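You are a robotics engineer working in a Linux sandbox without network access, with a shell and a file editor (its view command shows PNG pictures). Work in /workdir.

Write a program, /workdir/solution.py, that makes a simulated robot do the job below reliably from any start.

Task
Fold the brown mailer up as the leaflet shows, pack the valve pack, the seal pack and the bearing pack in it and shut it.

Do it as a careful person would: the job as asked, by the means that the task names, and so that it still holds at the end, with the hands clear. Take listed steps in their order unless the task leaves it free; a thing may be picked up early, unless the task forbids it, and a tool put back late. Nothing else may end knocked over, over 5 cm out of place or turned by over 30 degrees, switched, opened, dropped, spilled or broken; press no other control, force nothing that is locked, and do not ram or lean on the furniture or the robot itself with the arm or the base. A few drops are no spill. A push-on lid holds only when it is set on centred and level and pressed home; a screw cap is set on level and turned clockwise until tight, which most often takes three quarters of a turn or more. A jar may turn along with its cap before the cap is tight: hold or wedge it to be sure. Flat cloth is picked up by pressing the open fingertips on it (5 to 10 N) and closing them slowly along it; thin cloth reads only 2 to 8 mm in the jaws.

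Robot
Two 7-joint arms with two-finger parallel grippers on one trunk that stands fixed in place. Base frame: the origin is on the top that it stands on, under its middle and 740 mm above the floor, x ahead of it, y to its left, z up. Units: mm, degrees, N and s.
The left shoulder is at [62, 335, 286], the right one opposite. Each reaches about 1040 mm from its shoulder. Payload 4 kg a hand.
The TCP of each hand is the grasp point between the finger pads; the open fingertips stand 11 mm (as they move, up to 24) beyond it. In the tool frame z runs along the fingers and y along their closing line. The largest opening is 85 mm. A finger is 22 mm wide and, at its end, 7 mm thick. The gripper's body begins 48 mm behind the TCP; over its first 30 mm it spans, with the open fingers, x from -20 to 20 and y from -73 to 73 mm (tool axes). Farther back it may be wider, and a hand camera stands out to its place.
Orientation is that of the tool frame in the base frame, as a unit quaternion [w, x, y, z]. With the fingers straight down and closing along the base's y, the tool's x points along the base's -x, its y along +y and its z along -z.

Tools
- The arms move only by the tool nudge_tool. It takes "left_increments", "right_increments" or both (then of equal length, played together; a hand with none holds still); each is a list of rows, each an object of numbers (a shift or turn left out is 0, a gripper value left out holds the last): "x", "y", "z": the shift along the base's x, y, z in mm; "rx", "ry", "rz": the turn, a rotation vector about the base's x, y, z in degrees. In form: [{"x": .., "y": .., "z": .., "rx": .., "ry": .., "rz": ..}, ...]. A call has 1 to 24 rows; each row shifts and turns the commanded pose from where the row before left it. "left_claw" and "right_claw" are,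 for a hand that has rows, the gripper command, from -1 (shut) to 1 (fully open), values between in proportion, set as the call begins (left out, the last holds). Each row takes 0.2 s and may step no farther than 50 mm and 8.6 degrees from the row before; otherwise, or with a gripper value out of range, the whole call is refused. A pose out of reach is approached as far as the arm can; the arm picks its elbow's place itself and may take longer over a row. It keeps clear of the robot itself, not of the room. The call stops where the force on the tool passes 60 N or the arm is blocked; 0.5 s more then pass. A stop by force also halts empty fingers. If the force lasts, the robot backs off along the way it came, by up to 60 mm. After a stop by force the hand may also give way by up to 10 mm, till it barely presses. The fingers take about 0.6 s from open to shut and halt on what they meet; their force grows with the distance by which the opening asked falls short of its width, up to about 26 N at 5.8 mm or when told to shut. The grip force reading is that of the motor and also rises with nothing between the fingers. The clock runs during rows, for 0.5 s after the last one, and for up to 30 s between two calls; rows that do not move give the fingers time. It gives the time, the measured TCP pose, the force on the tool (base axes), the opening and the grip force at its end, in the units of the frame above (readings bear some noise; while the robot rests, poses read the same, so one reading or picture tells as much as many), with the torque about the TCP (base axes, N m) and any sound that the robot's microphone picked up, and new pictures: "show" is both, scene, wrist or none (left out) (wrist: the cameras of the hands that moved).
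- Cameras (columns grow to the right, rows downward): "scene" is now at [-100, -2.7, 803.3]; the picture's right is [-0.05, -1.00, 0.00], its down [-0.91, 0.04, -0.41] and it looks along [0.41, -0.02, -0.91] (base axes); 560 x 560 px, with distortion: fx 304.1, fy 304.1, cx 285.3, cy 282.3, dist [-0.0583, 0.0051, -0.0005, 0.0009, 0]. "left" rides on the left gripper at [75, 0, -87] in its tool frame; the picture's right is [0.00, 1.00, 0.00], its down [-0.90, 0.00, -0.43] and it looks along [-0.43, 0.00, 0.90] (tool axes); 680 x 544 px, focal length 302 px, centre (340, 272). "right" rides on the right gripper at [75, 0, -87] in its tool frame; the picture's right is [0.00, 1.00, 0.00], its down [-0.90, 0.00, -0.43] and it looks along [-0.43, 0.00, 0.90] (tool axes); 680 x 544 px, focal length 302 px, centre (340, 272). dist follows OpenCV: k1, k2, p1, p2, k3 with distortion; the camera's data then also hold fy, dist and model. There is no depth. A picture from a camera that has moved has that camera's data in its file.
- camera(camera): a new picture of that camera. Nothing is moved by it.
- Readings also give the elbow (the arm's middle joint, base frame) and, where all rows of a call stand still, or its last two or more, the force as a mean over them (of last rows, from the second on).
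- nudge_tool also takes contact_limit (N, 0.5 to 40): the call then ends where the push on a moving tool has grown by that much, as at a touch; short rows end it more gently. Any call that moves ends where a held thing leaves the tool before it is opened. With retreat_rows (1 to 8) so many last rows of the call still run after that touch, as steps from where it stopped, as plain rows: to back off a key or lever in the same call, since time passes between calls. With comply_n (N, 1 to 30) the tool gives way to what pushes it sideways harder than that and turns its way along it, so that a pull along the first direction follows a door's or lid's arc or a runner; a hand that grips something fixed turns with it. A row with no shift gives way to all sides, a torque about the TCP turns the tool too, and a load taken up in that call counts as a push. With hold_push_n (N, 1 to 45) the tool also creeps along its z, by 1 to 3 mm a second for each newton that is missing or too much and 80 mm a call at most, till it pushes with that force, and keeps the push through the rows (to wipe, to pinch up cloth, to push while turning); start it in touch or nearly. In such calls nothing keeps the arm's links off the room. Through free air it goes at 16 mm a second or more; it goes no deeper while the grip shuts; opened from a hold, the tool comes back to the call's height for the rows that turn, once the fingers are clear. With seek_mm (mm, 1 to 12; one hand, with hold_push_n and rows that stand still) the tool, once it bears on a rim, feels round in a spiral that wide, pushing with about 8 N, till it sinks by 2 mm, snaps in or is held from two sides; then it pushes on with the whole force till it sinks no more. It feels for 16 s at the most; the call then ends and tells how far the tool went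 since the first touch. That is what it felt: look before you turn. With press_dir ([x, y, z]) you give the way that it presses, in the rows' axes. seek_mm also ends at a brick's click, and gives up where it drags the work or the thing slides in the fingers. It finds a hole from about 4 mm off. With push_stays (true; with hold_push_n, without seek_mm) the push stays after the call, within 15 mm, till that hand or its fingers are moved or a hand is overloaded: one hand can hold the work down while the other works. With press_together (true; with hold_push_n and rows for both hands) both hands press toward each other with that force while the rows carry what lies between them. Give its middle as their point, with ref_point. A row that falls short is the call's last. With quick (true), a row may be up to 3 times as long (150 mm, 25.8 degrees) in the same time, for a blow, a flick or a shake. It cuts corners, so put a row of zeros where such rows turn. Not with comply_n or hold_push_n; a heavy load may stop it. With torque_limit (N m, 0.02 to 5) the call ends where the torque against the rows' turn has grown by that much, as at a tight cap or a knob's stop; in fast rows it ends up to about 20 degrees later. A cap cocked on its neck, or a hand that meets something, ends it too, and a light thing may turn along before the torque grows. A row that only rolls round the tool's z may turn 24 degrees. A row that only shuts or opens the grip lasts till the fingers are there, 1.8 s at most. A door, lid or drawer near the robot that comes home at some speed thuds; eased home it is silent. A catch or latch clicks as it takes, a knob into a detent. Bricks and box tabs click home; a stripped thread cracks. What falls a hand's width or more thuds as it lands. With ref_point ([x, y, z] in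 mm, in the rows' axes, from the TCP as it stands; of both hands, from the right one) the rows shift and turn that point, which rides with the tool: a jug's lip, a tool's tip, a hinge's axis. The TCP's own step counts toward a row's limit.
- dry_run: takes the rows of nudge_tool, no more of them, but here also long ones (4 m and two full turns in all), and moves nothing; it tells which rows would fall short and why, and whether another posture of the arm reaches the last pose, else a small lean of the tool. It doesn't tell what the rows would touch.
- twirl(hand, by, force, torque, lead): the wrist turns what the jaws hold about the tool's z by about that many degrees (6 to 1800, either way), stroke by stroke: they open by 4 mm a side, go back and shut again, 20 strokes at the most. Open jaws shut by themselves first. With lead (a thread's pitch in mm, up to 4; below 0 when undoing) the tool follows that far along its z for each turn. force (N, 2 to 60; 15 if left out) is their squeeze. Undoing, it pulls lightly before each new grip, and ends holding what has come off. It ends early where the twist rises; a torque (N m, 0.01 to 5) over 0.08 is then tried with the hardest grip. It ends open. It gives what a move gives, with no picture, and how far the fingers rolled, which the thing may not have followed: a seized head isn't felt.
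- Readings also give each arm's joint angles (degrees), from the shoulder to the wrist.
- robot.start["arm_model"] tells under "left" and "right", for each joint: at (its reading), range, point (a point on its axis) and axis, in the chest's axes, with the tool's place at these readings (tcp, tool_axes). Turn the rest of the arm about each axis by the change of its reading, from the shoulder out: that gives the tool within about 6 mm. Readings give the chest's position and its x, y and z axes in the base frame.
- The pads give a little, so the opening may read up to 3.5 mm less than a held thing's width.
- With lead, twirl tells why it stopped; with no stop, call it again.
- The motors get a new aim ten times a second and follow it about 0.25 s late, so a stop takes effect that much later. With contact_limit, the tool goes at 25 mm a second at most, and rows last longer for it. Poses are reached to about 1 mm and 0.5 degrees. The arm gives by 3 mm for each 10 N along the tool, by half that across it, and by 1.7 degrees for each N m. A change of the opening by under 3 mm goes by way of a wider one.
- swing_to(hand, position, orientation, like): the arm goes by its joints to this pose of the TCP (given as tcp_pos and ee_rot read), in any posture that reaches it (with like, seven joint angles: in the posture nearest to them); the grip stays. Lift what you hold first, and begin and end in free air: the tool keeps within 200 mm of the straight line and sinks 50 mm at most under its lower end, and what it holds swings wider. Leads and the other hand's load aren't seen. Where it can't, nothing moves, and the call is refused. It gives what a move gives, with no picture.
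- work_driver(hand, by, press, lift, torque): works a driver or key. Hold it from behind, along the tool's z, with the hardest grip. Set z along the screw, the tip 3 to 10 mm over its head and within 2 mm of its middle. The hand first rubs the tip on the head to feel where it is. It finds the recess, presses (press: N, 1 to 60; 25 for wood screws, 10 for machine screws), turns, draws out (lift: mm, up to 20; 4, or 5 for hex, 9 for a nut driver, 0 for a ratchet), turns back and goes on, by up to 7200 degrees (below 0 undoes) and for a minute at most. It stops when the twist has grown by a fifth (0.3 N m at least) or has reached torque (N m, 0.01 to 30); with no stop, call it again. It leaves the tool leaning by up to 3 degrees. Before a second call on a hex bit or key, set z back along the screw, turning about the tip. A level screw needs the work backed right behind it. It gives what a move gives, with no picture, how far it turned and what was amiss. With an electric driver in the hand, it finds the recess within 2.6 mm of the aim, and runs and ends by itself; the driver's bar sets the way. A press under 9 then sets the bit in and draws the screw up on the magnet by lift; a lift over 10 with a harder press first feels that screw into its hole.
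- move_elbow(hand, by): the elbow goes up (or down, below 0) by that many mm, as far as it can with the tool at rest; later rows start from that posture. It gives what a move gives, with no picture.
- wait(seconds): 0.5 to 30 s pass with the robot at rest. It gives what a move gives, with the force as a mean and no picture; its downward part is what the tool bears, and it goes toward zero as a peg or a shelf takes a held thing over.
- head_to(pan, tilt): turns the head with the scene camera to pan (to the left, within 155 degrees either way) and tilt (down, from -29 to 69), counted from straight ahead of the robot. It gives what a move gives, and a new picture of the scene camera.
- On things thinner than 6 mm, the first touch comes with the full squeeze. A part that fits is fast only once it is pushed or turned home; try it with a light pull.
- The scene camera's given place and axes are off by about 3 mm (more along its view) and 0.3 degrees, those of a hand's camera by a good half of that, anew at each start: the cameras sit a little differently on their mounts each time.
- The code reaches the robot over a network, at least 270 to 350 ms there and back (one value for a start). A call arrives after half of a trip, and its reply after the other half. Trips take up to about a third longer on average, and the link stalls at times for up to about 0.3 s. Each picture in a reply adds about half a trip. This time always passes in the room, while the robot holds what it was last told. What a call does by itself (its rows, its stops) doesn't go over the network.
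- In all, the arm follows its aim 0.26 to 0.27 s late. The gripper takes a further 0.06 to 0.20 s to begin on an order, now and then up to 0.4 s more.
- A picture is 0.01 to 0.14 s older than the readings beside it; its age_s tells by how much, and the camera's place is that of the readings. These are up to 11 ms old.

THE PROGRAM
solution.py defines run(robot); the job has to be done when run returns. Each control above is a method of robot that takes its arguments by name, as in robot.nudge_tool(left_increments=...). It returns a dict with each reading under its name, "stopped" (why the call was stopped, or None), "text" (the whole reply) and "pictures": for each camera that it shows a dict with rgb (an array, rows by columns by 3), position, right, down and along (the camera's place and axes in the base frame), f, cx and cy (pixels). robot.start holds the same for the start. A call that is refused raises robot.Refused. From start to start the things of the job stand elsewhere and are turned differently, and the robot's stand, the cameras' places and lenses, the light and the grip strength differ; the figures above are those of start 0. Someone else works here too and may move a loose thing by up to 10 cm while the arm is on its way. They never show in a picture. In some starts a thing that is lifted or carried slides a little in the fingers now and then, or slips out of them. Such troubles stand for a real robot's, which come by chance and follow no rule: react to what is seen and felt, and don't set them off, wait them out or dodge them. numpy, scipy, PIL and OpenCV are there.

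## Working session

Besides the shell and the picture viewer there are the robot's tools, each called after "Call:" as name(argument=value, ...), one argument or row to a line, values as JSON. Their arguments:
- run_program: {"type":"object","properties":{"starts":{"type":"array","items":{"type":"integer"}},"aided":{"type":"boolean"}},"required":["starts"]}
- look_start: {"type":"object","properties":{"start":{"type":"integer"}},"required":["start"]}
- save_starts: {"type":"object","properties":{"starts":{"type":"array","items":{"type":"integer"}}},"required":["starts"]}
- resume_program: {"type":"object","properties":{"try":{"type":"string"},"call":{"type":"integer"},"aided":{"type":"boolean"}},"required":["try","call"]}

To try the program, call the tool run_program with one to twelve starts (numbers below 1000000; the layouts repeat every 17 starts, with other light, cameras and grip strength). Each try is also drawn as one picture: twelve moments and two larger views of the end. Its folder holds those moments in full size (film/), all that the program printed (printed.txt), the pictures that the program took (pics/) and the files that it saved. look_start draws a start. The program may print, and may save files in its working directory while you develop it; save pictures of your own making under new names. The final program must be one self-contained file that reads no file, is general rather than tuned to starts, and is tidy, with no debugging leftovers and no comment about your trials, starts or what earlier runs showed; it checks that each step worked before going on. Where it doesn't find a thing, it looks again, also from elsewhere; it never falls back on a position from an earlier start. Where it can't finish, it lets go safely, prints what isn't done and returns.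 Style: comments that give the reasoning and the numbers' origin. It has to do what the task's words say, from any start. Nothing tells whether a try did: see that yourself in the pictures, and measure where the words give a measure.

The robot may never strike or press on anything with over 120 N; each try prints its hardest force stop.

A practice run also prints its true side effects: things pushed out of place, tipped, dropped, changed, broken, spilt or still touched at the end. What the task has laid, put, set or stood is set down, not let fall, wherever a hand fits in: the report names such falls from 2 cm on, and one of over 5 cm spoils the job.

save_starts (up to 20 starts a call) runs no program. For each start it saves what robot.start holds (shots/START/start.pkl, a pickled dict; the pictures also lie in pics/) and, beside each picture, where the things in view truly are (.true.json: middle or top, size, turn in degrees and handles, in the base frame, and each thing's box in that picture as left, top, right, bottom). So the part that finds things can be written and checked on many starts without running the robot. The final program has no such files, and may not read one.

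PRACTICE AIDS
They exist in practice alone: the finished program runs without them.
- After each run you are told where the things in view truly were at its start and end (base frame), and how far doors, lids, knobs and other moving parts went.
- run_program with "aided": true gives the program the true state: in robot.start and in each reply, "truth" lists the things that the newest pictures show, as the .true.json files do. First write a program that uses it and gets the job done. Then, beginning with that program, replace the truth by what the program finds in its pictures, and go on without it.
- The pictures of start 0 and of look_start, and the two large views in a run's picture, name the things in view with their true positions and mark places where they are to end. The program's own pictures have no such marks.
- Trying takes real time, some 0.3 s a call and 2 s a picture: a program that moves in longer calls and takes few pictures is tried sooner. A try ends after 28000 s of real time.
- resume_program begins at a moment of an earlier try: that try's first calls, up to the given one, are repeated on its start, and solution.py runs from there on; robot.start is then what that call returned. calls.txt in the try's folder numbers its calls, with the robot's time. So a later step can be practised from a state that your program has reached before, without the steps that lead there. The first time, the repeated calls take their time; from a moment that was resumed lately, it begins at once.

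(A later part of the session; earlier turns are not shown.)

```bash
cd /workdir; cat dev/plans.py
```

```text
# ------------------------------------------------------------------- plans
# Each way of doing a step is a Plan: hand poses in the mailer frame. A step
# offers many, with different leans and rolls of the hand, so that one of them
# suits an arm wherever the mailer lies.
# A way of holding also has the jaws' opening at each pose, the force to press
# with, and the folds that it brings about.

Plan = collections.namedtuple("Plan", "poses opening cost push jaws newtons folds", defaults=(0, 0, None, (), 0, {}))

CAMERAS = (-V, V, U, -U)
GRIP_JAWS = 30.0
# The shut fingers end 22 by 15 mm; 6 mm farther up they are 26 mm thick.
FINGERTIP = np.array([(x, s * y, z) for y, z in ((7.5, 0), (13, -6)) for x in (-PAD_X, PAD_X) for s in (1, -1)])


def lean(out=0, back=0, camera=-V):
    """Tool axes of a hand that points down, its body leaning toward +u (out) and +v (back)."""
    return turn(U, -back) @ turn(V, out) @ frame(-W, camera)


def put(point, axes, part=END):
    """The TCP pose that puts a part of the tool on a point."""
    return np.asarray(point, float) - axes @ part, axes


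def standing(point, axes):
    """The shut fingers with their lowest corner at the point's height."""
    return put(np.asarray(point, float) - (FINGERTIP @ axes.T)[:, 2].min() * W, axes)


def against(box, panel, flat, axes):
    """The shut hand laid on a panel's outer face, its tip at that point of the blank or as near as it gets."""
    normal = -box.panel(panel)[0][:, 2]
    pose = put(box.on(panel, (*flat, 0)) + (FINGERTIP @ axes.T @ -normal).max() * normal, axes)
    face = box.on(panel, PANEL_POINTS[panel]) + HINGE_W * normal
    return shifted(pose, hand_overlap(pose, 0, face, normal) * normal)


def fingers_first(pose, box, panel, within=38):
    """Whether the fingertips, and not the hand's body, bear on the panel."""
    axes, shift = box.panel(panel)
    return (shift - pose[0] - pose[1] @ END) @ axes[:, 2] < within


def backed_off(pose, cloud, way, margin, opening=0):
    """The pose shifted along a way till it is clear of the cloud."""
    while hand_gap(pose, opening, cloud) < margin:
        pose = shifted(pose, 8 * way)
    return pose


def clears(poses, opening, clouds, margin=3.0):
    return all(hand_gap(p, opening, c) > margin for p, c in zip(poses, clouds))


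def above_table(poses, opening, least=7.0):
    return all(hand_corners(p, opening)[:, 2].min() > least for p in poses)


BITE, BITE_N = 8.0, 16.0
PRISED = (0, 2.5, 6, 11, 18, 26, 35, 45, 56, 67, 79, 91, 103, 115)


def prising(box, panel, edge, push, axes):
    """A flat panel prised up by its 3 mm edge to 115 degrees, from where it springs back to about 58.

    The second pose is on the table before the edge. The finger is then aimed a bite
    into it (the arm gives, up to 1.8 N a mm across the tool and 3.3 along it), so
    that friction carries the edge along its arc. A fresh crease resists with
    about 3 N at the edge, which takes a bite of at least 11 N."""
    corners = FINGERTIP[:4] @ axes.T
    lead = corners @ (push - 3 * W)
    part = END + FINGERTIP[:4][lead > lead.max() - 0.5].mean(0)
    edge = np.array([*edge, 0.0])
    poses = [put(edge + ahead * push + up * W, axes, part) for ahead, up in ((-7, 13), (-6, -1.2))]
    for angle in PRISED:
        point = box.folded(bent(panel, angle)).on(panel, edge + BITE * (1 - angle / 250) * push)
        poses.append(put(point - np.interp(angle, (0, 18), (1.2, 0.5)) * W, axes, part))
    return poses + [shifted(poses[-1], 30 * W - 22 * push)]


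def holds(states, places):
    """Ways to press the card on the table that stay clear of its raised parts in all these states."""
    cloud = np.vstack([state.points() for state in states])
    cloud = cloud[cloud[:, 2] > 6]
    plans = []
    for place, (out, back), camera in itertools.product(
            places, [(0, 0), (12, 0), (-12, 0), (0, 12), (0, -12), (22, 0), (-22, 0), (0, 22), (0, -22), (0, -36)], CAMERAS):
        pose = standing((*place, CARD), lean(out, back, camera))
        poses = [shifted(pose, 12 * W), shifted(pose, W)]
        if clears(poses, 0, [cloud] * 2, 2):
            cost = np.hypot(*np.subtract(place, places[0])) / 50 + np.hypot(out, back) / 6
            plans.append(Plan(poses, 0, cost, jaws=(0, 0), newtons=34))
    return plans


def side_folds(s, outer, roll):
    """Of the two creases beside the wall's top, the one next to the inner wall gives first."""
    return {("outer", s): outer, ("top", s): max(roll - 100, 0) * 9 / 8, ("inner", s): min(roll, 100) - max(roll - 100, 0) / 8}


# The four panels with a free edge that are short enough to be prised up:
# (way to the edge, its distance from the floor's middle, places along it).
# The places avoid the front wall's thumb notch and the inner walls' tabs.
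ENDS = {"front": (-V, FRONT_V, (30, -30, 65, -65)), "tuck": (V, TUCK_V, (0, 35, -35, 60, -60)),
        ("inner", 1): (U, INNER_U, (0,)), ("inner", -1): (-U, INNER_U, (0,))}


def bent(panel, angle):
    return side_folds(panel[1], 0, angle) if panel[0] == "inner" else {panel: angle}


def prisings(box, panel):
    """An end panel prised up, the narrow side of the fingers to its edge."""
    way, far, places = ENDS[panel]
    along = np.cross(way, W)
    plans = []
    for at, tilt, camera in itertools.product(places, (0, 15, -15, 28, -28), (way, -way)):
        axes = turn(way, tilt) @ frame(-W, camera)
        poses = prising(box, panel, (far * way + at * along)[:2], -way, axes)
        plans.append(Plan(poses, 0, abs(at) / 20 + abs(tilt) / 6, -way))
    return plans


def grips(states, panel, tilts=(0, 15, -15, 30, -30), jaws=GRIP_JAWS):
    """An end panel held between the pads, 33 mm deep, through these states; the first pose is the approach."""
    way, far, places = ENDS[panel]
    along = np.cross(way, W)
    clouds = [state.points(without=[panel]) for state in states]
    plans = []
    for at, tilt, camera in itertools.product(places, tilts, (along, -along)):
        grip = put((far - 33) * way + at * along + HINGE_W * W, turn(W, tilt) @ frame(-way, camera))
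        poses = [state.carry(panel, grip) for state in states]
        if clears(poses, 0, clouds) and above_table(poses[:1], jaws, 3):
            poses = [states[0].local(state.place(pose)) for state, pose in zip(states, poses)]
            plans.append(Plan([drawn(poses[0], 50), *poses], jaws, abs(at) / 20 + abs(tilt) / 6))
    return plans


def wall_pushes(box):
    """The front wall pushed from outside to 141 degrees, from where it springs back to about 80."""
    states = [box.folded({"front": a}) for a in (box.folds["front"], *range(63, 142, 13), 115, 92, 76)]
    plans = []
    for u, out, back, camera in itertools.product((35, -35, 70, -70), (0, 14, -14, 28, -28), (-10, -24), CAMERAS):
        poses = [against(state, "front", (u, -FLOOR_V - 47), lean(out, back, camera)) for state in states]
        if above_table(poses, 0) and fingers_first(poses[0], states[0], "front"):
            poses = [shifted(poses[0], -20 * V), *poses, shifted(poses[-1], -25 * V)]
            plans.append(Plan(poses, 0, abs(out) / 6 + abs(u) / 25 + 2 * abs(camera[0])))
    return plans


def sweeps(box, flap, angles, places, leans):
    """A flap swept round by the shut fingers. Leans are (out, back) at the start and at the end, and their cost."""
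    s = flap[1]
    states = [box.folded({flap: a}) for a in angles]
    clouds = [state.points(without=[flap]) for state in states]
    plans = []
    for (first, last, cost), camera in itertools.product(leans, CAMERAS):
        poses = []
        for state, place, cloud, share in zip(states, places, clouds, np.clip(np.maximum.accumulate(angles) / 110, 0, 1)):
            out, back = np.add(first, share * np.subtract(last, first))
            poses.append(against(state, flap, place, lean(s * out, back, camera)))
            if hand_gap(poses[-1], 0, cloud) < 1 or not fingers_first(poses[-1], state, flap):
                break
        else:
            if above_table(poses, 0):
                plans.append(Plan(poses, 0, cost))
    return plans


def ear_sweeps(box, name, s):
    """An ear swept to 150 degrees, from where it springs back to about 80.

    The finger starts at the ear's end, clear of the lid's wing, and ends low
    down, where it has little leverage on the wall. One that leans across the
    ear hooks over its top edge, and so starts higher."""
    k = 1 if name == "back ear" else -1
    angles = np.array([min(box.folds[name, s], 0) - 7, *range(10, 151, 20), 120, 90, 66])
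    plans = []
    for first, last in [(0, 0), (-12, -12), (-24, -24), (-24, -14), (12, 12), (12 * k, 0), (0, -14)]:
        places = np.column_stack([s * (WALL_U + np.interp(angles, (0, 20, 60), (61, 56, 46))),
                                  k * (FLOOR_V + np.interp(angles, (20, 110), (46 if first * k < -20 else 37, 24)))])
        leans = [((out, first), (late, last), abs(out - 15) / 10 + abs(first - last) / 8 + abs(last) / 8)
                 for out, late in [(0, 0), (12, 12), (24, 12), (36, 24)]]
        plans += sweeps(box, (name, s), angles, places, leans)
    return plans


def wing_sweeps(box, s):
    """A wing of the upright lid swept to 152 degrees; held there, it springs back to nearly a right angle."""
    angles = np.array([box.folds["wing", s] - 16, *range(12, 153, 20), 120, 90, 66])
    leans = [((out, first), (late, last), abs(out - 15) / 10 + abs(first - last) / 12)
             for out, late in [(0, 0), (15, 15), (30, 30), (15, 30), (30, 15)]
             for first, last in [(0, -20), (0, -35), (-12, -25), (-12, -40), (12, -20)]]
    return sweeps(box, ("wing", s), angles, [(s * (LID_U + 41), BACK_V + 90)] * len(angles), leans)


def ear_holds(box, s):
    """Both long walls drawn upright and the box held down, by two fingertips on the top edges of this side's ears.

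    The ears stand 5 mm too high for the roll while the walls lean out, and
    friction locks them there. They are also carried inward, so that the press
    falls inside the floor's edge and the box cannot tip."""
    goal = {"front": 93, "back": 93, ("front ear", s): 112, ("back ear", s): 112}
    plans = []
    for out, camera in itertools.product((0, -10, 10), (U, -U)):
        poses, jaws = [], []
        for share, press in ((0, -13), (0, 5), (0.35, 5), (0.7, 5), (0.95, 5)):
            state = box.folded({n: box.folds[n] + share * (a - box.folds[n]) for n, a in goal.items()})
            front, back = (state.on((n, s), (s * 151, k * 120, HINGE_W)) for n, k in (("front ear", -1), ("back ear", 1)))
            jaws.append(min(back[1] - front[1] - PAD_T, 85))
            tips = (front + back) / 2 + (abs(front - back)[2] / 2 - press) * W
            poses.append(put(tips, lean(s * out, 0, camera), reach(jaws[-1]) * W))
        if clears(poses[:1], jaws[0], [box.points(without=[("front ear", s), ("back ear", s)])], 0):
            plans.append(Plan(poses, jaws[0], abs(out) / 6, jaws=jaws, newtons=11, folds=goal))
    return plans


ROLL_JAWS = (44.0, 30.0, 18.0, 9.3)
SANDWICH_U = 104.85


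def rolls(box, s):
    """An inner wall rolled over: the upper finger bends it in, then the jaws close over both walls.

    The hand ends leaning along the wall, so that the edge of its palm can press the wall's top."""
    plans = []
    for first, last in itertools.product((-8, -16, -28), (-36, -40)):
        def astride(jaws, half, back):
            """Both fingertips on the V of the upright outer wall and the inner wall."""
            leg = (jaws / 2 - 3.15 - HINGE_W * cos(half)) / sin(half) if half else 50
            top = np.array([s * (FLOOR_U - 3.15 * cos(half)), 0, 65.2 + 3.15 * sin(half)])
            axes = turn(V, s * half) @ lean(0, back, -V)
            point = top + (leg * cos(half) - HINGE_W * sin(half)) * lean(s * half)[:, 2]
            return put(point - (8 + 0.8 * (back - first)) * V, axes, reach(jaws) * W)

        wide = ROLL_JAWS[0]
        poses = [shifted(astride(wide, 45, first), (s * u, 0, w)) for u, w in ((117, 23), (82, 28), (52, 31), (34, 28), (20, 21), (8, 11))]
        poses += [astride(wide, half, back) for half, back in zip((45, 38, 32, 27, 24, 22), np.linspace(first, last, 6))]
        poses += [astride(jaws, np.degrees(np.arcsin(max(jaws / 2 - 4.65, 0) / 46)).round(1), last) for jaws in ROLL_JAWS[1:]]
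        lid = box.points(without=[n for n in PANELS if n not in ("lid", "tuck", ("wing", s))])
        if clears(poses, wide, [lid] * len(poses)) and above_table(poses, wide, 4):
            plans.append(Plan(poses, wide, abs(first + 8) / 6 + abs(last + 36) / 3))
    return plans


def tuck_holds(box):
    """The upright lid held by its tuck flap and pressed down, so that the box stays put."""
    return [Plan([*plan.poses, plan.poses[-1]], GRIP_JAWS, plan.cost, jaws=(GRIP_JAWS, GRIP_JAWS, 0), newtons=12)
            for plan in grips([box], "tuck")]


RIM_W, RIM_JAWS = 66.7, 62.0


def rim_holds():
    """The box pressed down by two fingertips on the outer edge of a side wall's top, beside the lid's way."""
    plans = []
    for s, v, out in itertools.product((1, -1), (14, -10), (13, 20)):
        pose = put((s * 102, v, RIM_W + 7 * sin(out)), lean(s * out, 0, s * U), (-PAD_X, 0, reach(RIM_JAWS)))
        plans.append(Plan([shifted(pose, 14 * W), shifted(pose, W)], RIM_JAWS, out / 2 - v / 10, jaws=(RIM_JAWS,) * 2, newtons=32))
    return plans


def lid_down(box):
    """How far the lid is down from upright; the back wall's own lean counts too."""
    return box.folds["back"] + box.folds["lid"] - 90


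def with_lid(box, down):
    return box.folded({"lid": down + 90 - box.folds["back"]})


def lid_pushes(box, down, rest):
    """The lid pushed so far down by the shut fingers on its outside, and let up again to where it will rest."""
    angles = (lid_down(box) - 12, *np.linspace(lid_down(box), down, 9), (down + rest) / 2, rest - 12)
    plans = []
    for u, out, back, camera in itertools.product((0, 35, -35), (0, 14, -14), (0, 12), CAMERAS):
        poses = [against(with_lid(box, a), "lid", (u, LID_V - 24), lean(out, back * (1 - a / 45), camera)) for a in angles]
        if fingers_first(poses[1], box, "lid"):
            plans.append(Plan(poses, 0, abs(u) / 20 + abs(out) / 4))
    return plans


SHUT_JAWS, TUCK_TOUCH = 52.0, 37.0


def shuttings(box):
    """The half-shut lid with its corner between the open fingers: one presses the lid, the other bends the tuck flap in.

    The flap has to be past 103 degrees to get behind the front wall; the arm's give costs some 12
    more. It swings clear of that wall up to a lid angle of 60. Then the hand rocks back over the lid's finger."""
    lid, tuck = lid_down(box), box.folds["tuck"]
    way = [(lid - 8, tuck - 5), *zip(np.linspace(min(lid + 3, 58), np.clip(lid + 8, 53, 60), 6), np.linspace(tuck + 6, 120, 6)),
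           (63, 120), (70, 120)]
    half, tips = SHUT_JAWS / 2, reach(SHUT_JAWS)
    plans = []
    for u, out, most, camera in itertools.product((0, 30, -30), (0, 12, -12), (10, -2), (U, -U)):
        poses = []
        for lid, tuck in way:
            state = with_lid(box, lid).folded({"tuck": tuck})
            back = 90 - lid - np.degrees(np.arcsin(TUCK_TOUCH * sin(tuck) / SHUT_JAWS))
            axes = turn(U, -min(back, most)) @ lean(out, 0, camera)
            side = np.sign(axes[1, 1])
            ends = np.array([(x, -side * (half + y), tips) for x in (-PAD_X, PAD_X) for y in (0, PAD_T)])
            normal = state.panel("tuck")[0][:, 2]
            depth = ends @ axes.T @ normal
            point = state.on("tuck", (u, LID_V + TUCK_TOUCH, 0)) - (depth.max() - depth[::2].mean()) * normal
            poses.append(put(point, axes, ends[::2].mean(0)))
        for lid, from_corner, back in ((72, 48, -6), (76, 38, 6), (81, 34, 8), (86, 34, 6), (90, 34, 3), (93, 34, 2)):
            point = with_lid(box, lid).on("lid", (u, LID_V - from_corner, -PAD_X * sin(abs(out))))
            poses.append(put(point, turn(U, -back) @ lean(out, 0, camera), (0, side * half, tips)))
        cost = abs(u) / 12 + abs(out) / 2 + (10 - most) / 6
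        plans.append(Plan([shifted(poses[0], 15 * W), *poses], SHUT_JAWS, cost))
    return plans


# ------------------------------------------------------------------- steps
# A Step: the ways of doing it, the ways of holding the mailer meanwhile, and
# the folds that it should leave. A crease that was bent to some angle springs
# back by 0.45 of it and 3 degrees more, and by 8 less after 10 s there.

CREEP = 10
Step = collections.namedtuple("Step", "plans holds folds")
EARS = [(name, s) for s in (1, -1) for name in ("back ear", "front ear")]


def side_holds(s, states):
    return holds(states, [(-45 * s, -10), (0, -10), (-70 * s, -10), (-45 * s, 20)])


def prising_up(box, panel):
    if panel == "front":
        holding = holds([box.folded({"front": 100})], [(u, v) for v in (35, 52) for u in (30, -30, 70, -70)])
    else:
        holding = side_holds(panel[1], [box.folded(side_folds(panel[1], 90, 135))])
    return Step(prisings(box, panel), holding, bent(panel, 58 if panel == "front" else 48))


# Straight stretches of the flat blank's edge on the +u side, each with the way to push it.
EDGES = [((215, 61.7), -V), ((215, -61.7), V), ((WING_U, 210), -U), ((92.5, 283), -U), ((167.3, -96), -U), ((124, -126), V)]


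def swung(box, pivot, angle):
    """The mailer turned about one of its points."""
    about = box.to_base((*pivot, 0))
    return box.moved(*(about + turn(W, angle) @ (box.origin - about))[:2], box.yaw + angle)


def swinging(box, pivot, angle):
    """The flat blank turned about a finger that presses it lightly, by another that pushes its edge."""
    states = [swung(box, pivot, a) for a in np.linspace(0, angle, 1 + abs(angle) // 5)]
    plans = []
    for (edge, push), s, tilt, side in itertools.product(EDGES, (1, -1), (0, 18, -18), (1, -1)):
        edge, push = np.array([s * edge[0], edge[1], 0]), push * (s, 1, 1)
        if np.cross(edge - (*pivot, 0), push)[2] * np.sign(angle) > 130:
            pose = standing(edge - PAD_X * push - 1.5 * W, turn(push, tilt) @ frame(-W, side * push))
            poses = [box.local(state.place(pose)) for state in states]
            clear = states[-1].place(shifted(pose, 15 * W - 8 * push))
            plans.append(Plan([shifted(pose, 15 * W - 8 * push), shifted(pose, -8 * push), *poses, box.local(clear)], 0, abs(tilt) / 6))
    return Step(plans, [hold._replace(newtons=10) for hold in holds([box], [pivot])], {})


MIDDLE = np.array([0, 70.0, 0])


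def towed(box, goal, bow=(0, 0), long_way=False):
    """States on the way to the goal's place: the blank turns about its middle, which follows a bow."""
    spin = wrap(goal.yaw - box.yaw)
    start = np.array([*box.to_base(MIDDLE)[:2], box.yaw])
    way = np.array([*(goal.to_base(MIDDLE)[:2] - start[:2]), spin - 360 * np.sign(spin) * long_way])
    count = max(1, (np.hypot(*way[:2]) + 2 * np.hypot(*bow)) / 25, abs(way[2]) / 5)
    places = [start + t * way + 4 * t * (1 - t) * np.array([*bow, 0]) for t in np.linspace(0, 1, int(np.ceil(count)) + 1)]
    return [box.moved(*((x, y) - turn(W, yaw)[:2] @ MIDDLE), yaw) for x, y, yaw in places]


# The front wall in hand is carried at 80 degrees. Before it is let go it is bent
# to 112 anew, so that it rests at about 58 for the next finger to get behind it.
CARRIED, LEFT_OFF, CARRY_JAWS = 80, (88, 96, 104, 112, 96, 80, 68), 72.0
TIP_UP, TIP_OVER = range(10, 101, 10), (107, 114, 121, 128, 135, 141)
TIP_BACK = (130, 120, 105, 90, 76, 62, 48, 36, 24, 12, 0)


def front_grips(box, states=()):
    """Grips on the front wall: the approach, the carrying pose, the poses of letting go, then those for these states."""
    carried = [box.folded({"front": a}) for a in (CARRIED, *LEFT_OFF)]
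    return [plan._replace(opening=CARRY_JAWS) for plan in grips([*carried, *states], "front")]


def tipping_states(box):
    """The floor tipped over the lid and laid back with the back wall standing.

    The front wall is opened out meanwhile, so that the hand that holds it need hardly turn."""
    angles = [(a, a) for a in (*TIP_UP, *TIP_OVER)] + [(a, max(a, 76)) for a in TIP_BACK]
    return [box.folded({"floor": a, "back": back, "front": CARRIED - 0.84 * a}) for a, back in angles]


def tipping(box):
    """The back wall carries too much card to be prised up, so the floor is bent up from it instead."""
    states = tipping_states(box)
    holding = holds(states[len(TIP_UP) - 3:len(TIP_UP)], [(u, v) for v in (115, 150) for u in (45, -45, 80, -80)])
    return Step(front_grips(box, states), [hold._replace(newtons=20) for hold in holding], {"back": 66})


def overfolding(box):
    holding = holds([box.folded({"front": 141})], [(u, v) for v in (15, 30) for u in (45, -45, 75, -75)])
    return Step(wall_pushes(box), holding, {"front": 80})


def ear_folding(box, ear):
    return Step(ear_sweeps(box, *ear), side_holds(ear[1], [box.folded({ear: a}) for a in (120, 150)]), {ear: 78})


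ROLL_LEFT = 18


def outer_lifting(box, s):
    """The outer wall lifted by the inner one, which hangs on it.

    Wide jaws take in an inner wall that is up to 18 degrees flatter than the grip, and so the hand stays off the table."""
    outer = box.folds["outer", s]
    roll = max(box.folds["top", s] + box.folds["inner", s], 58 - outer)
    states = [box.folded(side_folds(s, max(a, outer), np.interp(a, (45, 96), (roll, ROLL_LEFT)))) for a in (*range(0, 97, 8), 80, 65, 50)]
    holding = side_holds(s, [box.folded(side_folds(s, 90, 135))])
    return Step(grips(states, ("inner", s), jaws=52.0), holding, side_folds(s, 47, 46))


UPRIGHT = {"front": 90, "back": 90}


def rolling(box, s):
    """The first side that is rolled locks both long walls upright; till then the other hand keeps them so."""
    if not box.rolled():
        holding = ear_holds(box, -s)
    else:
        holding = side_holds(s, [box.folded(side_folds(s, 90, a)) for a in (90, 135)])
    locked = UPRIGHT | {ear: 90 for ear in EARS if ear[1] == s} | side_folds(s, 90, 180)
    return Step(rolls(box.folded({"back": 92}), s), holding, locked)


def wing_folding(box, s):
    return Step(wing_sweeps(box, s), tuck_holds(box), {("wing", s): 86})


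def tuck_folding(box):
    """The hand that bends the tuck flap draws the lid back meanwhile, to have room to turn."""
    tucks, lids = (*range(10, 111, 10), 90, 70, 55), (*np.linspace(-2, -22, 11), -18, -14, -10)
    states = [box.folded({"tuck": max(tuck, box.folds["tuck"]), "lid": lid}) for tuck, lid in zip(tucks, lids)]
    return Step(grips([box, *states], "tuck", (0, 20, -20, 40, -40, 55, -55)), rim_holds(), {"tuck": 55, "lid": -5})


def lid_lowering(box, down=82, rest=45):
    """At 82 degrees the wings are in and the tuck flap is just over the front wall."""
    return Step(lid_pushes(box, down, rest), rim_holds(), {"lid": with_lid(box, rest).folds["lid"]})


def shutting(box):
    return Step(shuttings(box), rim_holds(), {"lid": with_lid(box, 91).folds["lid"], "tuck": 88})


def rehearsal():
    """The steps that are done at the work place, each with the mailer as it should be before it."""
    box = Mailer(0, 0, 0, {"front": 58, "back": 66})
    for step, *part in [(overfolding,), *((ear_folding, ear) for ear in EARS),
                        (prising_up, ("inner", 1)), (outer_lifting, 1), (prising_up, ("inner", -1)), (outer_lifting, -1),
                        (rolling, 1), (rolling, -1), (wing_folding, 1), (wing_folding, -1), (tuck_folding,), (lid_lowering,), (shutting,)]:
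        step = step(box, *part)
        yield box, step
        box = box.folded(step.folds)


# ------------------------------------------------------- moving the packs
# Pack frame: origin under its middle, x along it, z up.

# Place along the box and the hand's lean there. The knuckles are wider than the
# room beside the side walls, so the outer two packs are set down on their inner
# edge; the narrowest goes between them last.
BERTHS = {"valve pack": (-58, 20), "seal pack": (57, -20), "bearing pack": (-1, 0)}


def berth(box, name, width):
    """The pose of a pack as it touches the box's floor."""
    u, tilt = BERTHS[name]
    edge = np.sign(tilt) * width / 2 * U
    return box.place((edge - turn(V, tilt) @ edge + (u, -3, CARD), turn(V, tilt) @ turn(W, 90)))


def stowed(pack, box):
    """Whether a pack lies in the box, clear of where the wings and the tuck flap go down."""
    u, v, _ = box.from_base(pack.corners()).T
    return abs(u).max() < 90 and -54 < v.min() and v.max() < 70


def grasps(pack):
    """Ways to grip a pack across its width, or lengthwise if it is short, as poses in its own frame."""
    length, width, height = pack.size
    plans = []
    for (across, spin), tilt, camera in itertools.product(((width, 0), (length, 90)), (0, 15, -15, 30, -30, 45, -45), (U, -U)):
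        axes = turn(W, spin) @ turn(V, tilt) @ frame(-W, camera)
        pose = put((0, 0, max(height - 11, 1 + PAD_X * sin(abs(tilt)))), axes, reach(across) * W)
        if across < 65:
            plans.append(Plan([pose], min(across + 26, 85), abs(tilt) / 3 + spin / 30, jaws=(across,)))
    return plans


def within(outer, pose):
    """A pose that is given in the frame of another, in the base frame."""
    return outer[0] + outer[1] @ pose[0], outer[1] @ pose[1]
```

```bash
cd /workdir; cat dev/place.py; cat dev/dbg.py | head -150
```

```text
# ---------------------------------------------------------------- choosing

# The wrist's place among an arm's balls, and the height from which a pack is approached.
WRIST, HOVER = 20, 85.0
Pairing = collections.namedtuple("Pairing", "score hand plan hold", defaults=[None])
# Room (mm) to leave round the card: as planned, and when the mailer turns out a little otherwise. Obstacles are drawn 8 mm too big.
AT_A_PINCH = (8, -6)
# The poses of a tipping plan during which the other hand holds the back wall.
HELD = slice(2 + len(LEFT_OFF), 2 + len(LEFT_OFF) + len(TIP_UP))
Tow = collections.namedtuple("Tow", "grip way aside")


def twist(plan, hold):
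    """Cost of pushing past the holding finger: the blank turns under it at about 0.9 N m."""
    if plan.push is None:
        return 0
    lever = np.cross(plan.poses[1][0] - hold.poses[-1][0], plan.push)[2]
    return (BITE_N * lever / 220) ** 2


class Chooser:
    """Picks the plans that the arms can follow in this room, and the places on the table where they can."""

    def __init__(self, rig, room):
        self.rig, self.room = rig, room
        flat = Mailer(0, 0, 0)
        self.prising, self.tipping = prising_up(flat, "front"), tipping(flat)
        self.grips = [Pairing(0, hand, plan) for plan in front_grips(flat.folded({"back": 76})) for hand in HANDS]

    def ranked(self, hand, plans, paths):
        """(score, plan, balls) for the plans whose stacked paths this arm can follow, best first."""
        if not plans:
            return []
        arm = self.rig.arms[hand]
        room, balls = self.rig.survey(hand, paths, plans[0].opening)
        room = np.minimum(room.min(1), 30)
        way = np.abs(arm.joints((paths[0][:, 0], paths[1][:, 0])) - arm.joints(self.rig.aim[hand])).max(1)
        score = room - [plan.cost for plan in plans] - way / 40
        return [(score[k], plans[k], balls[k]) for k in np.argsort(-score) if room[k] > 0]

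    def pairings(self, step, box, held=lambda hand, hold: False, shared=slice(None)):
        """The ways in which one arm works while the other holds (through the shared part of the plan), best first."""
        # A press beyond the table's edge would tip the mailer.
        holding = [hold for hold in step.holds if self.room.table.inside(box.to_base(hold.poses[-1][0])) > 12]
        if not (step.plans and holding):
            return []
        paths, rests = placed(box, [plan.poses for plan in step.plans]), placed(box, [hold.poses[-1:] for hold in holding])
        found = []
        for hand in HANDS:
            helps = self.ranked(OTHER[hand], holding, rests)
            if not helps:
                continue
            still = np.array([balls[0] for *_, balls in helps])
            for score, plan, balls in self.ranked(hand, step.plans, paths)[:12]:
                gaps = ball_gap(still, balls[shared][::-2])
                # Crossed wrists can trap each other between the card and the post.
                crossed = (still[:, WRIST, 1] - balls[shared][:, WRIST, 1].mean()) * (1 if hand == "left" else -1)
                options = [Pairing(score + own - 30 + min(g - 25, 0) + 12 * held(OTHER[hand], hold) - twist(plan, hold)
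                                   - max(c + 30, 0) / 6, hand, plan, hold)
                           for (own, hold, _), g, c in zip(helps, gaps, crossed) if g > 2]
                found += sorted(options, key=lambda option: -option.score)[:1]
        return sorted(found, key=lambda option: -option.score)

    def card_gap(self, states):
        """Least distance from the card to the fixed things. Flat, it slides under the post and the arms' feet."""
        points = np.vstack([state.to_base(state.points()[::5]) for state in states])
        raised = points[points[:, 2] > 15]
        feet = cdist(raised[:, :2], [arm.shoulder[:2] for arm in self.rig.arms.values()]) - 55
        return min(self.room.gap(points).min(), post_gap(raised).min(initial=99), feet.min(initial=99))

    def can_slide(self, way, spare=8):
        """Whether the card stays well on the table and keeps clear, or as clear as it starts."""
        return (all(self.room.table.inside(state.to_base(MIDDLE)) > 25 for state in way)
                and self.card_gap(way[1:]) > min(self.card_gap(way[:1]) - 1, spare))

    def work_places(self):
        """Places for the folding, easiest first, as a rehearsal finds; the search grows less choosy as it goes on.

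        Both arms reach all sides best with the lid toward the robot, 345 mm out."""
        steps = list(rehearsal())
        shapes, found = [box for box, _ in steps[::4]], []
        pressed = [(u, v, 0) for u in (-FLOOR_U, FLOOR_U) for v in (-20, FLOOR_V)]
        places = sorted(itertools.product(range(285, 426, 20), range(-320, 321, 40), range(42, 139, 12)),
                        key=lambda place: np.linalg.norm(np.subtract(place, (345, 0, 90)) * (2, 1, 3)))
        places = (place for place in places if self.room.table.inside(Mailer(*place).to_base(pressed)).min() > 0
                  and self.card_gap([shape.moved(*place) for shape in shapes]) > 8)
        least = 250
        for count, place in enumerate(places):
            loss = 0
            for k, (box, step) in enumerate(steps):
                loss += min((max(20 - way.score, 0) ** 2 / 20 for way in self.pairings(step, box.moved(*place))), default=np.inf)
                if loss > least:
                    steps.insert(0, steps.pop(k))
                    break
            else:
                least = loss
                found.insert(0, Mailer(*place))
            if least < 12 + count / 5:
                break
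        return found

    def tips(self, box, least=0):
        """Pairings for tipping the floor here; the holding hand leaves when the floor stands upright."""
        return [way for way in self.pairings(self.tipping, box, shared=HELD) if way.score > least and any(self.waits(box, way))]

    def waits(self, box, way):
        """Places for the holding hand to wait in while the other goes on tipping."""
        return self.rig.asides(OTHER[way.hand], self.rig.survey(way.hand, box.place(stack(way.plan.poses[HELD.stop:])), 0)[1])

    def can_leave(self, box, way):
        """Whether the holding hand finds a way out past the upright floor and the other arm."""
        upright = tipping_states(box)[len(TIP_UP) - 1]
        other = self.rig.survey(way.hand, box.place(stack(way.plan.poses[HELD][-1:])), 0)[1]
        return any(self.rig.free_path(OTHER[way.hand], box.place(way.hold.poses[0]), aside, other, upright.to_base(upright.points()), 0)
                   for aside in itertools.islice(self.waits(box, way), 2))

    def tipping_places(self, work):
        """Places for tipping the floor and the best way at each, nearest first: the lid, rising with it, has to miss the post."""
        states = tipping_states(work)[-7:]
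        places = [Mailer(*work.to_base((u, v, 0))[:2], work.yaw + spin)
                  for u in range(-280, 281, 35) for v in range(-90, 121, 15) for spin in range(-75, 76, 15)]
        for box in sorted(places, key=lambda box: apart(box, work)):
            way = [state.moved(box.x, box.y, box.yaw) for state in states]
            if (self.room.table.inside(box.to_base([(-FLOOR_U, 50, 0), (FLOOR_U, 50, 0)])).min() > 10
                    and self.card_gap(way[1:3]) > 10 and self.card_gap(way) > 10
                    and (tips := self.tips(box)) and self.tow(way[-1], work, self.grips)):
                yield box, tips[0]

    def places(self, box):
        """Where to do the folding and where to tip the floor: the easier and the shorter the ways, the better."""
        for work in self.work_places():
            options = []
            for tip, way in self.tipping_places(work):
                options.append((min(way.score, 14) - apart(tip, work) / 25 - apart(tip, box) / 100, tip, way))
                if way.score >= 14 or len(options) > 24:
                    break
            for _, tip, way in sorted(options, key=lambda option: -option[0])[:8]:
                if self.can_leave(tip, way):
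                    return work, tip
        raise Trouble("there is no room to work on the mailer")

    def tow(self, box, goal, grips, spares=(8,)):
        """The first way found of drawing the blank to the goal by its front wall with one of these grips."""
        bows = [(0, 0)] + [far * heading(deg)[:2] for far in (50, 110) for deg in range(0, 360, 45)]
        for spare, bow, long_way in itertools.product(spares, bows, (False, True)[:1 + (abs(wrap(goal.yaw - box.yaw)) > 140)]):
            way, options = towed(box.folded({"front": CARRIED}), goal, bow, long_way), []
            for grip in grips if self.can_slide(way, spare) else []:
                approach, carrying, *leaving = grip.plan.poses[:2 + len(LEFT_OFF)]
                path = [box.place(approach), *(state.place(carrying) for state in way), *map(goal.place, leaving)]
                for score, _, balls in self.ranked(grip.hand, [grip.plan], tuple(part[None] for part in stack(path))):
                    options.append((score + grip.score, score, grip, balls))
            for _, score, grip, balls in sorted(options, key=lambda option: -option[0]):
                aside = self.rig.parked(OTHER[grip.hand], balls)
                if aside and score > spare - 8:
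                    return Tow(grip, way, aside)

    def hauls(self, box, tip, work):
        """Tows to try in turn. On the way to the tipping place, grips that also serve there come first."""
        for grips in [self.grips] if tip is None else [self.tips(tip, -12), self.grips if apart(box, tip) > 20 else []]:
            for _ in range(4):
                tow = grips and self.tow(box, tip or work, grips, AT_A_PINCH)
                if not tow:
                    break
                if not tow.grip.hold or self.can_leave(tip, tow.grip):
                    yield tow
                grips = [grip for grip in grips if grip is not tow.grip]

    def direct_way(self, box, goal):
        """The states of a tow to the goal, if the front wall is up or can be prised up here."""
        if box.folds["front"] < 40:
            lifted = [box.folded({"front": a}) for a in (40, 80, 115)]
            if self.card_gap(lifted) < min(self.card_gap([box]) - 1, 4) or not self.pairings(self.prising, box):
                return None
        tow = self.tow(box, goal, self.grips)
        return tow and tow.way

    def swing(self, box, goal):
        """(pivot, angle, states) for a turn of the flat blank after which it can be towed, or at least lies nearer."""
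        pivots = [(u, v) for u in (-80, 0, 80) for v in (-40, 30, 100, 170, 235)] + [(u, 0) for u in (-205, -145, 145, 205)]
        turns = []
        for pivot, sense in itertools.product(pivots, (1, -1)):
            way = [box]
            for angle in range(10 * sense, 151 * sense, 10 * sense):
                way = way + [swung(box, pivot, angle)]
                if not self.can_slide([box, way[-1]]):
                    break
                turns.append((pivot, angle, way))
        nearer = None
        for pivot, angle, way in sorted(turns, key=lambda item: apart(item[2][-1], goal))[:150]:
            onward = self.direct_way(way[-1], goal)
            if (onward or not nearer) and any(option.score > 0 for option in self.pairings(swinging(box, pivot, angle), box)):
                if onward:
                    return pivot, angle, way + onward
                nearer = pivot, angle, way
        return nearer

    def carries(self, pack, targets, box):
        """(hand, grasp, target) for the ways of moving a pack to one of these poses, best first."""
        walls, options = box.to_base(box.points(without=["floor"])), []
        targets = [(rank, (place, axes @ turn(W, spin))) for rank, (place, axes) in enumerate(targets) for spin in (0, 180)]
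        for hand, grasp, (rank, target) in itertools.product(HANDS, grasps(pack), targets):
            take, down = within(pack.pose(), grasp.poses[0]), within(target, grasp.poses[0])
            paths = [stack([shifted(pose, HOVER * W), pose]) for pose in (take, down)]
            room = min(self.rig.survey(hand, path, grasp.opening)[0].min() for path in paths)
            if room > 0 and hand_gap(down, grasp.jaws[0] + 10, walls) > -1 and hand_gap(take, grasp.opening, walls) > -1:
                joints = [self.rig.arms[hand].joints(pose) for pose in (take, down)]
                options.append((min(room, 30) - grasp.cost - abs(joints[0] - joints[1]).max() / 20 - rank, hand, grasp, target))
        return [option[1:] for option in sorted(options, key=lambda option: -option[0])]

    def spare_places(self, pack, taken):
        """Poses on the table, well clear of the taken cells, where a hand can grip the pack upright: near it, and rather in front."""
        places = MAP[::8, ::8].reshape(-1, 2)
        places = places[(self.room.table.inside(places) > 70) & (read(cv2.distanceTransform(1 - taken, cv2.DIST_L2, 5), places) * CELL > 60)]
        found = []
        for x, y in sorted(places, key=lambda place: np.hypot(*(place - pack[:2])) + max(120 - place[0], 0)):
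            for hand, arm in self.rig.arms.items():
                out = unit((x, y, 0) - arm.shoulder * (1, 1, 0))
                pose = np.array([x, y, 0]), frame(W, out)
                if self.rig.survey(hand, stack([put(pose[0] + w * W, frame(-W, out)) for w in (90, 8)]), 70)[0].min() > 25:
                    found.append(pose)
            if len(found) > 9:
                break
        return found


def apart(one, other):
    """How far the floor's farthest corner is from where it is in the other state."""
    corners = CORNERS * (FLOOR_U, FLOOR_V, 0)
    return np.linalg.norm(one.to_base(corners) - other.to_base(corners), axis=1).max()


def swept_by(states, mm):
    """The cells of the map within so many mm of the card in these states."""
    return grown(painted([face for state in states for face in state.faces()[::2]]), round(mm / CELL)).astype(np.uint8)


def placed(box, paths):
    """Paths of equal length in the mailer frame as stacked poses in the base frame."""
    return box.place(tuple(map(np.array, zip(*map(stack, paths)))))


# ---- development helpers (not part of the final program)
import pickle, time, traceback, copy
np.set_printoptions(precision=1,suppress=True,linewidth=250)
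MOCK=globals().get('MOCK',False)
OVERRIDE=globals().get('OVERRIDE',False)
NAMES={'front wall':'front','back wall':'back','lid':'lid','tuck flap':'tuck'}
for _s,_n in ((1,'right'),(-1,'left')):
    for _a,_b in (('front ear','front ear'),('back ear','back ear'),('outer wall','outer'),('wall top','top'),('inner wall','inner'),('lid wing','wing')): NAMES[f'{_n} {_a}']=(_b,_s)
def short(n): return n if isinstance(n,str) else ''.join(w[0] for w in n[0].split())+'+-'[n[1]<0]
class D: log=None; truth={}; fresh=set(); job=None; looks=[]; calls=0; brief=[]; seen={}; replies=[]; snaps={}
def say(*a,brief=False):
    line=' '.join(map(str,a))
    if D.log: D.log.write(line+'\n'); D.log.flush()
    if brief: D.brief.append(line)
def now(): return f"[{D.calls} {D.job.rig.reply['time_s']:.0f}s]"
class Rec:
    def __init__(s,r): s.r=r; s.start=r.start; s.Refused=r.Refused; s.note(r.start)
    def note(s,x):
        if x.get('pictures'):
            for t in x.get('truth') or []:
                n=t['name'].replace('brown mailer ',''); D.truth[n]=t; D.fresh.add(n)
    def __getattr__(s,n):
        def f(**k):
            x=getattr(s.r,n)(**k); D.calls+=1; s.note(x)
            if not MOCK: D.replies.append((D.calls,n,k,{a:({c:{i:j for i,j in p.items() if i!='rgb'} for c,p in b.items()} if a=='pictures' and b else b) for a,b in x.items() if a!='arm_model'}))
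            return x
        return f
def true_box(old):
    m=D.truth.get('brown mailer') if 'brown mailer' in D.fresh else None
    folds={NAMES[n]:t['now'] for n,t in D.truth.items() if n in NAMES and n in D.fresh}
    return (Mailer(*m['centre'][:2],m['yaw'],old.folds|folds) if m else old.folded(folds)),folds,m
def pack_box(b): return (b.x,b.y,b.yaw,dict(b.folds))
def tilt_of(p):
    a=p[1]; c=a[:,0]; return f"lean({np.degrees(np.arctan2(-a[0,2],-a[2,2])):.0f},{np.degrees(np.arcsin(np.clip(-a[1,2],-1,1))):.0f},{'+-'[int(c[np.abs(c[:2]).argmax()]<0)]}{'uv'[np.abs(c[:2]).argmax()]})@{(p[0]+a@END).round()}"
def wrapm(cls,name):
    def deco(f):
        old=getattr(cls,name); setattr(cls,name,lambda s,*a,**k: f(old,s,*a,**k))
    return deco
FITS=[]
@wrapm(Eyes,'fit')
def _(old,s,*a,**k):
    f=old(s,*a,**k); FITS.append(f); return f
@wrapm(Scene,'look')
def _(old,s,*a,**k):
    if MOCK: return old(s,*a,**k)
    D.fresh=set(); del FITS[:]; c=D.calls; t=time.process_time()
    rec=dict(call=c,guess=pack_box(s.box),doubts=dict(s.doubts),mounts=s.eyes.mounts,doubt=s.eyes.doubt,levels=dict(s.eyes.levels))
    g=s.box; box=old(s,*a,**k); fit=next((f for f in FITS if f.box is box),FITS[-1]); T,folds,m=true_box(box)
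    rec|=dict(fit=pack_box(box),true=pack_box(T),known=list(folds),floor=bool(m)); D.looks.append(rec)
    line=f"  look{now()} ({box.x:.0f},{box.y:.0f},{box.yaw:.0f}) shift {apart(g,box):.0f} edges {fit.edges} stray {fit.stray:.3f} n{len(FITS)} cpu {time.process_time()-t:.1f}"
    ch={n:a for n,a in box.folds.items() if abs(a-D.seen.get(n,0))>2.5 or rec['doubts'].get(n,0)>7}; D.seen|=ch
    line+=' '+' '.join(f"{short(n)}={a:.0f}"+(f"~{fit.spread[n]:.0f}" if fit.spread.get(n,0)>2.5 else '') for n,a in ch.items())
    if D.truth:
        bad={n:a for n,a in folds.items() if abs(a-box.folds[n])>3.5}
        line+=(f" | err {apart(T,box):.1f}"+(f" tilt {m['tilt']:.0f}" if m['tilt']>2 else '') if m else ' | nofloor')+''.join(f" {short(n)}:{box.folds[n]:.0f}/{a:.0f}" for n,a in bad.items())
        if OVERRIDE:
            big={n:a for n,a in bad.items() if abs(a-box.folds[n])>9 and n[0]!='top' or n[0]=='top' and abs(a-box.folds[n])>25}
            if big or apart(T,box)>7:
                s.box=box=T.folded({n:0 for n in PANELS if n not in s.doubts and abs(T.folds[n])<6}); line+=' OVERRIDE'; D.brief.append(f'OVR{D.calls}')
    say(line); return box
@wrapm(Rig,'play')
def _(old,s,paths,*a,**k):
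    r=old(s,paths,*a,**k); m=D.job.scene.box
    if m and not MOCK:
        extra=[l[:90] for l in s.reply['text'].split('\n') if any(w in l for w in ('sound','hear','click','reach','itself','crack'))]+[str(s.reply['stopped'])[:110]]*bool(s.reply['stopped'])
        say('   ',now(),*[f"{h[0]}{m.from_base(s.point(h,(0,0,reach(s.opening[h])))).round()} F{s.force(h)@m.axes} w{s.width(h)}" for h in paths],*extra)
    return r
@wrapm(Job,'approach')
def _(old,s,step):
    try: w=old(s,step)
    except Trouble as e:
        say('  approach failed:',e,len(step.plans),len(step.holds),[(round(p.score),p.hand) for p in s.chooser.pairings(step,s.scene.box)][:8]); raise
    say(f"  way{now()} {w.score:.0f}",w.hand,tilt_of(w.plan.poses[0]),'hold',tilt_of(w.hold.poses[-1])); return w
@wrapm(Chooser,'places')
def _(old,s,box):
    t=time.process_time(); w,p=old(s,box); say('places',*[np.round([b.x,b.y,b.yaw]) for b in (box,w,p)],'cpu',round(time.process_time()-t)); return w,p
def pack_line(s,name):
    p=s.packs.get(name); t=D.truth.get(name) if name in D.fresh else None
    return f"{name} {p and np.round(p[:3])} {p and p.size} true {t and np.round([*t['centre'],t['yaw']])}"
@wrapm(Scene,'search')
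def _(old,s,name,*a):
    D.fresh=set(); c=D.calls; r=old(s,name,*a); say('  search',now(),D.calls-c,pack_line(s,name)); return r
@wrapm(Job,'reach_over')
def _(old,s,*a):
    h,g,t=r=old(s,*a); say('  grasp',h,g.jaws,tilt_of(g.poses[0]),'to',t[0].round()); return r
@wrapm(Rig,'route')
def _(old,s,goals,*a):
    t=time.process_time(); r=old(s,goals,*a); t=time.process_time()-t
    if r is None:
        for h,p in goals.items():
            o=s.survey(OTHER[h],stack([s.pose(OTHER[h])]),0)[1]; say('   margins',h,s.margins(h,stack([s.pose(h)]),s.opening[h],o,a[0]),s.margins(h,stack([p]),s.opening[h],o,a[0]))
    if r is None or t>4: say('  route','FAILED' if r is None else 'slow',round(t),{h:p[0].round() for h,p in goals.items()})
    return r
@wrapm(Scene,'survey')
def _(old,s):
    old(s)
    for n in PACK_SIZES: say(' ',pack_line(s,n))
    if not MOCK: pickle.dump(dict(table=vars(s.room.table),room={k:v for k,v in vars(s.room).items() if k!='table'},box=(s.box.x,s.box.y,s.box.yaw),packs={n:tuple(p) for n,p in s.packs.items()},reply={k:v for k,v in s.rig.reply.items() if k!='pictures'}),open('scene.pkl','wb'))
def action(name):
    @wrapm(Job,name)
    def _(old,s,*a):
        label=' '.join([name]+[getattr(x,'__name__',None) or (short(x) if isinstance(x,(str,tuple)) and name not in('drag','tip_floor') else str(x) if isinstance(x,int) else '') for x in a]).strip()
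        if name=='tip_floor': say('  tip',round(a[0].score),a[0].hand,tilt_of(a[0].plan.poses[1]),'hold',tilt_of(a[0].hold.poses[-1]))
        say(label,now()); D.brief.append(label.replace(' pack','').replace(' ','_'))
        try: return old(s,*a)
        except Trouble as e: say('  !!',type(e).__name__,e,now()); D.brief.append(f'!!({str(e)[:50]})@{D.calls}'); raise
for _n in 'swing prise haul drag tip_floor overfold fold_ear bend roll carry fold_wing shut'.split(): action(_n)
@wrapm(Rig,'raise_elbow')
def _(old,s,h):
    c,t=D.calls,s.reply['time_s']; off=lambda: np.linalg.norm(s.arms[h].elbow(s.arms[h].joints(s.pose(h)))-s.reply[h+'_elbow']); a=off(); p=s.pose(h)
    old(s,h)
    if D.calls>c or a>60: say('    elbow',now(),h,round(a),'->',round(off()),f"{s.reply['time_s']-t:.1f}s tool {gap(p,s.pose(h))[0]:.1f}",s.reply['stopped'] or '')
def snap(j):
    sc,r=j.scene,j.rig
    if MOCK or not sc.box: return
    D.snaps[D.calls]=dict(box=pack_box(sc.box),doubts=dict(sc.doubts),packs={n:tuple(p) for n,p in sc.packs.items()},eyes=(sc.eyes.mounts,sc.eyes.doubt,dict(sc.eyes.levels)),
        rig={k:copy.deepcopy(getattr(r,k)) for k in 'aim opening pressing gripping laden'.split()},hold=j.hold and tuple(j.hold),reply={k:v for k,v in r.reply.items() if k!='pictures'})
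    D.snaps['taken']=j.taken
for _n in ('attempt','pack'):
    @wrapm(Job,_n)
    def _(old,s,*a):
        snap(s); return old(s,*a)
def restore(robot,folder,call):
    L=pickle.load(open(f'/workdir/runs/{folder}/log.pkl','rb')); d=L['snaps'][call]; S=pickle.load(open(f'/workdir/runs/{folder}/scene.pkl','rb')); pickle.dump(S,open('scene.pkl','wb'))
    robot.start=L['start']; D.calls=call
    j=Job(robot); sc,r=j.scene,j.rig; vars(r).update(d['rig']); r.reply=d['reply']; j.hold=d['hold'] and Plan(*d['hold']); j.taken=L['snaps']['taken']
    sc.room=Room.__new__(Room); vars(sc.room).update(S['room']); sc.room.table=Rectangle.__new__(Rectangle); vars(sc.room.table).update(S['table']); r.obstacles.append(lambda p: sc.room.gap(p))
    sc.box=Mailer(*d['box']); sc.doubts=d['doubts']; sc.packs={n:Pack(*p) for n,p in d['packs'].items()}; sc.eyes.mounts,sc.eyes.doubt,sc.eyes.levels=d['eyes']; j.chooser=Chooser(r,sc.room)
    return j
def resumed(robot):
    j=restore(robot,*RESUME[:2])
    try: RESUME[2](j)
    except Trouble as e: print('Stopped',e)
    j.finish()
_run=resumed if 'RESUME' in globals() else run
_init=Job.__init__
def _keep(s,r): _init(s,r); D.job=s
Job.__init__=_keep
def run(robot):
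    D.log=open(globals().get('LOG','log.txt'),'w'); t=time.process_time()
    try: _run(Rec(robot))
    except Exception: say(traceback.format_exc()); print(traceback.format_exc()[-900:])
    finally:
        if not MOCK: pickle.dump(dict(looks=D.looks,replies=D.replies,snaps=D.snaps,start={k:v for k,v in D.job.rig.robot.start.items() if k!='pictures'}),open('log.pkl','wb'))
        print(' '.join(D.brief[-globals().get('TAIL',8):]),now(),'cpu',round(time.process_time()-t))
```

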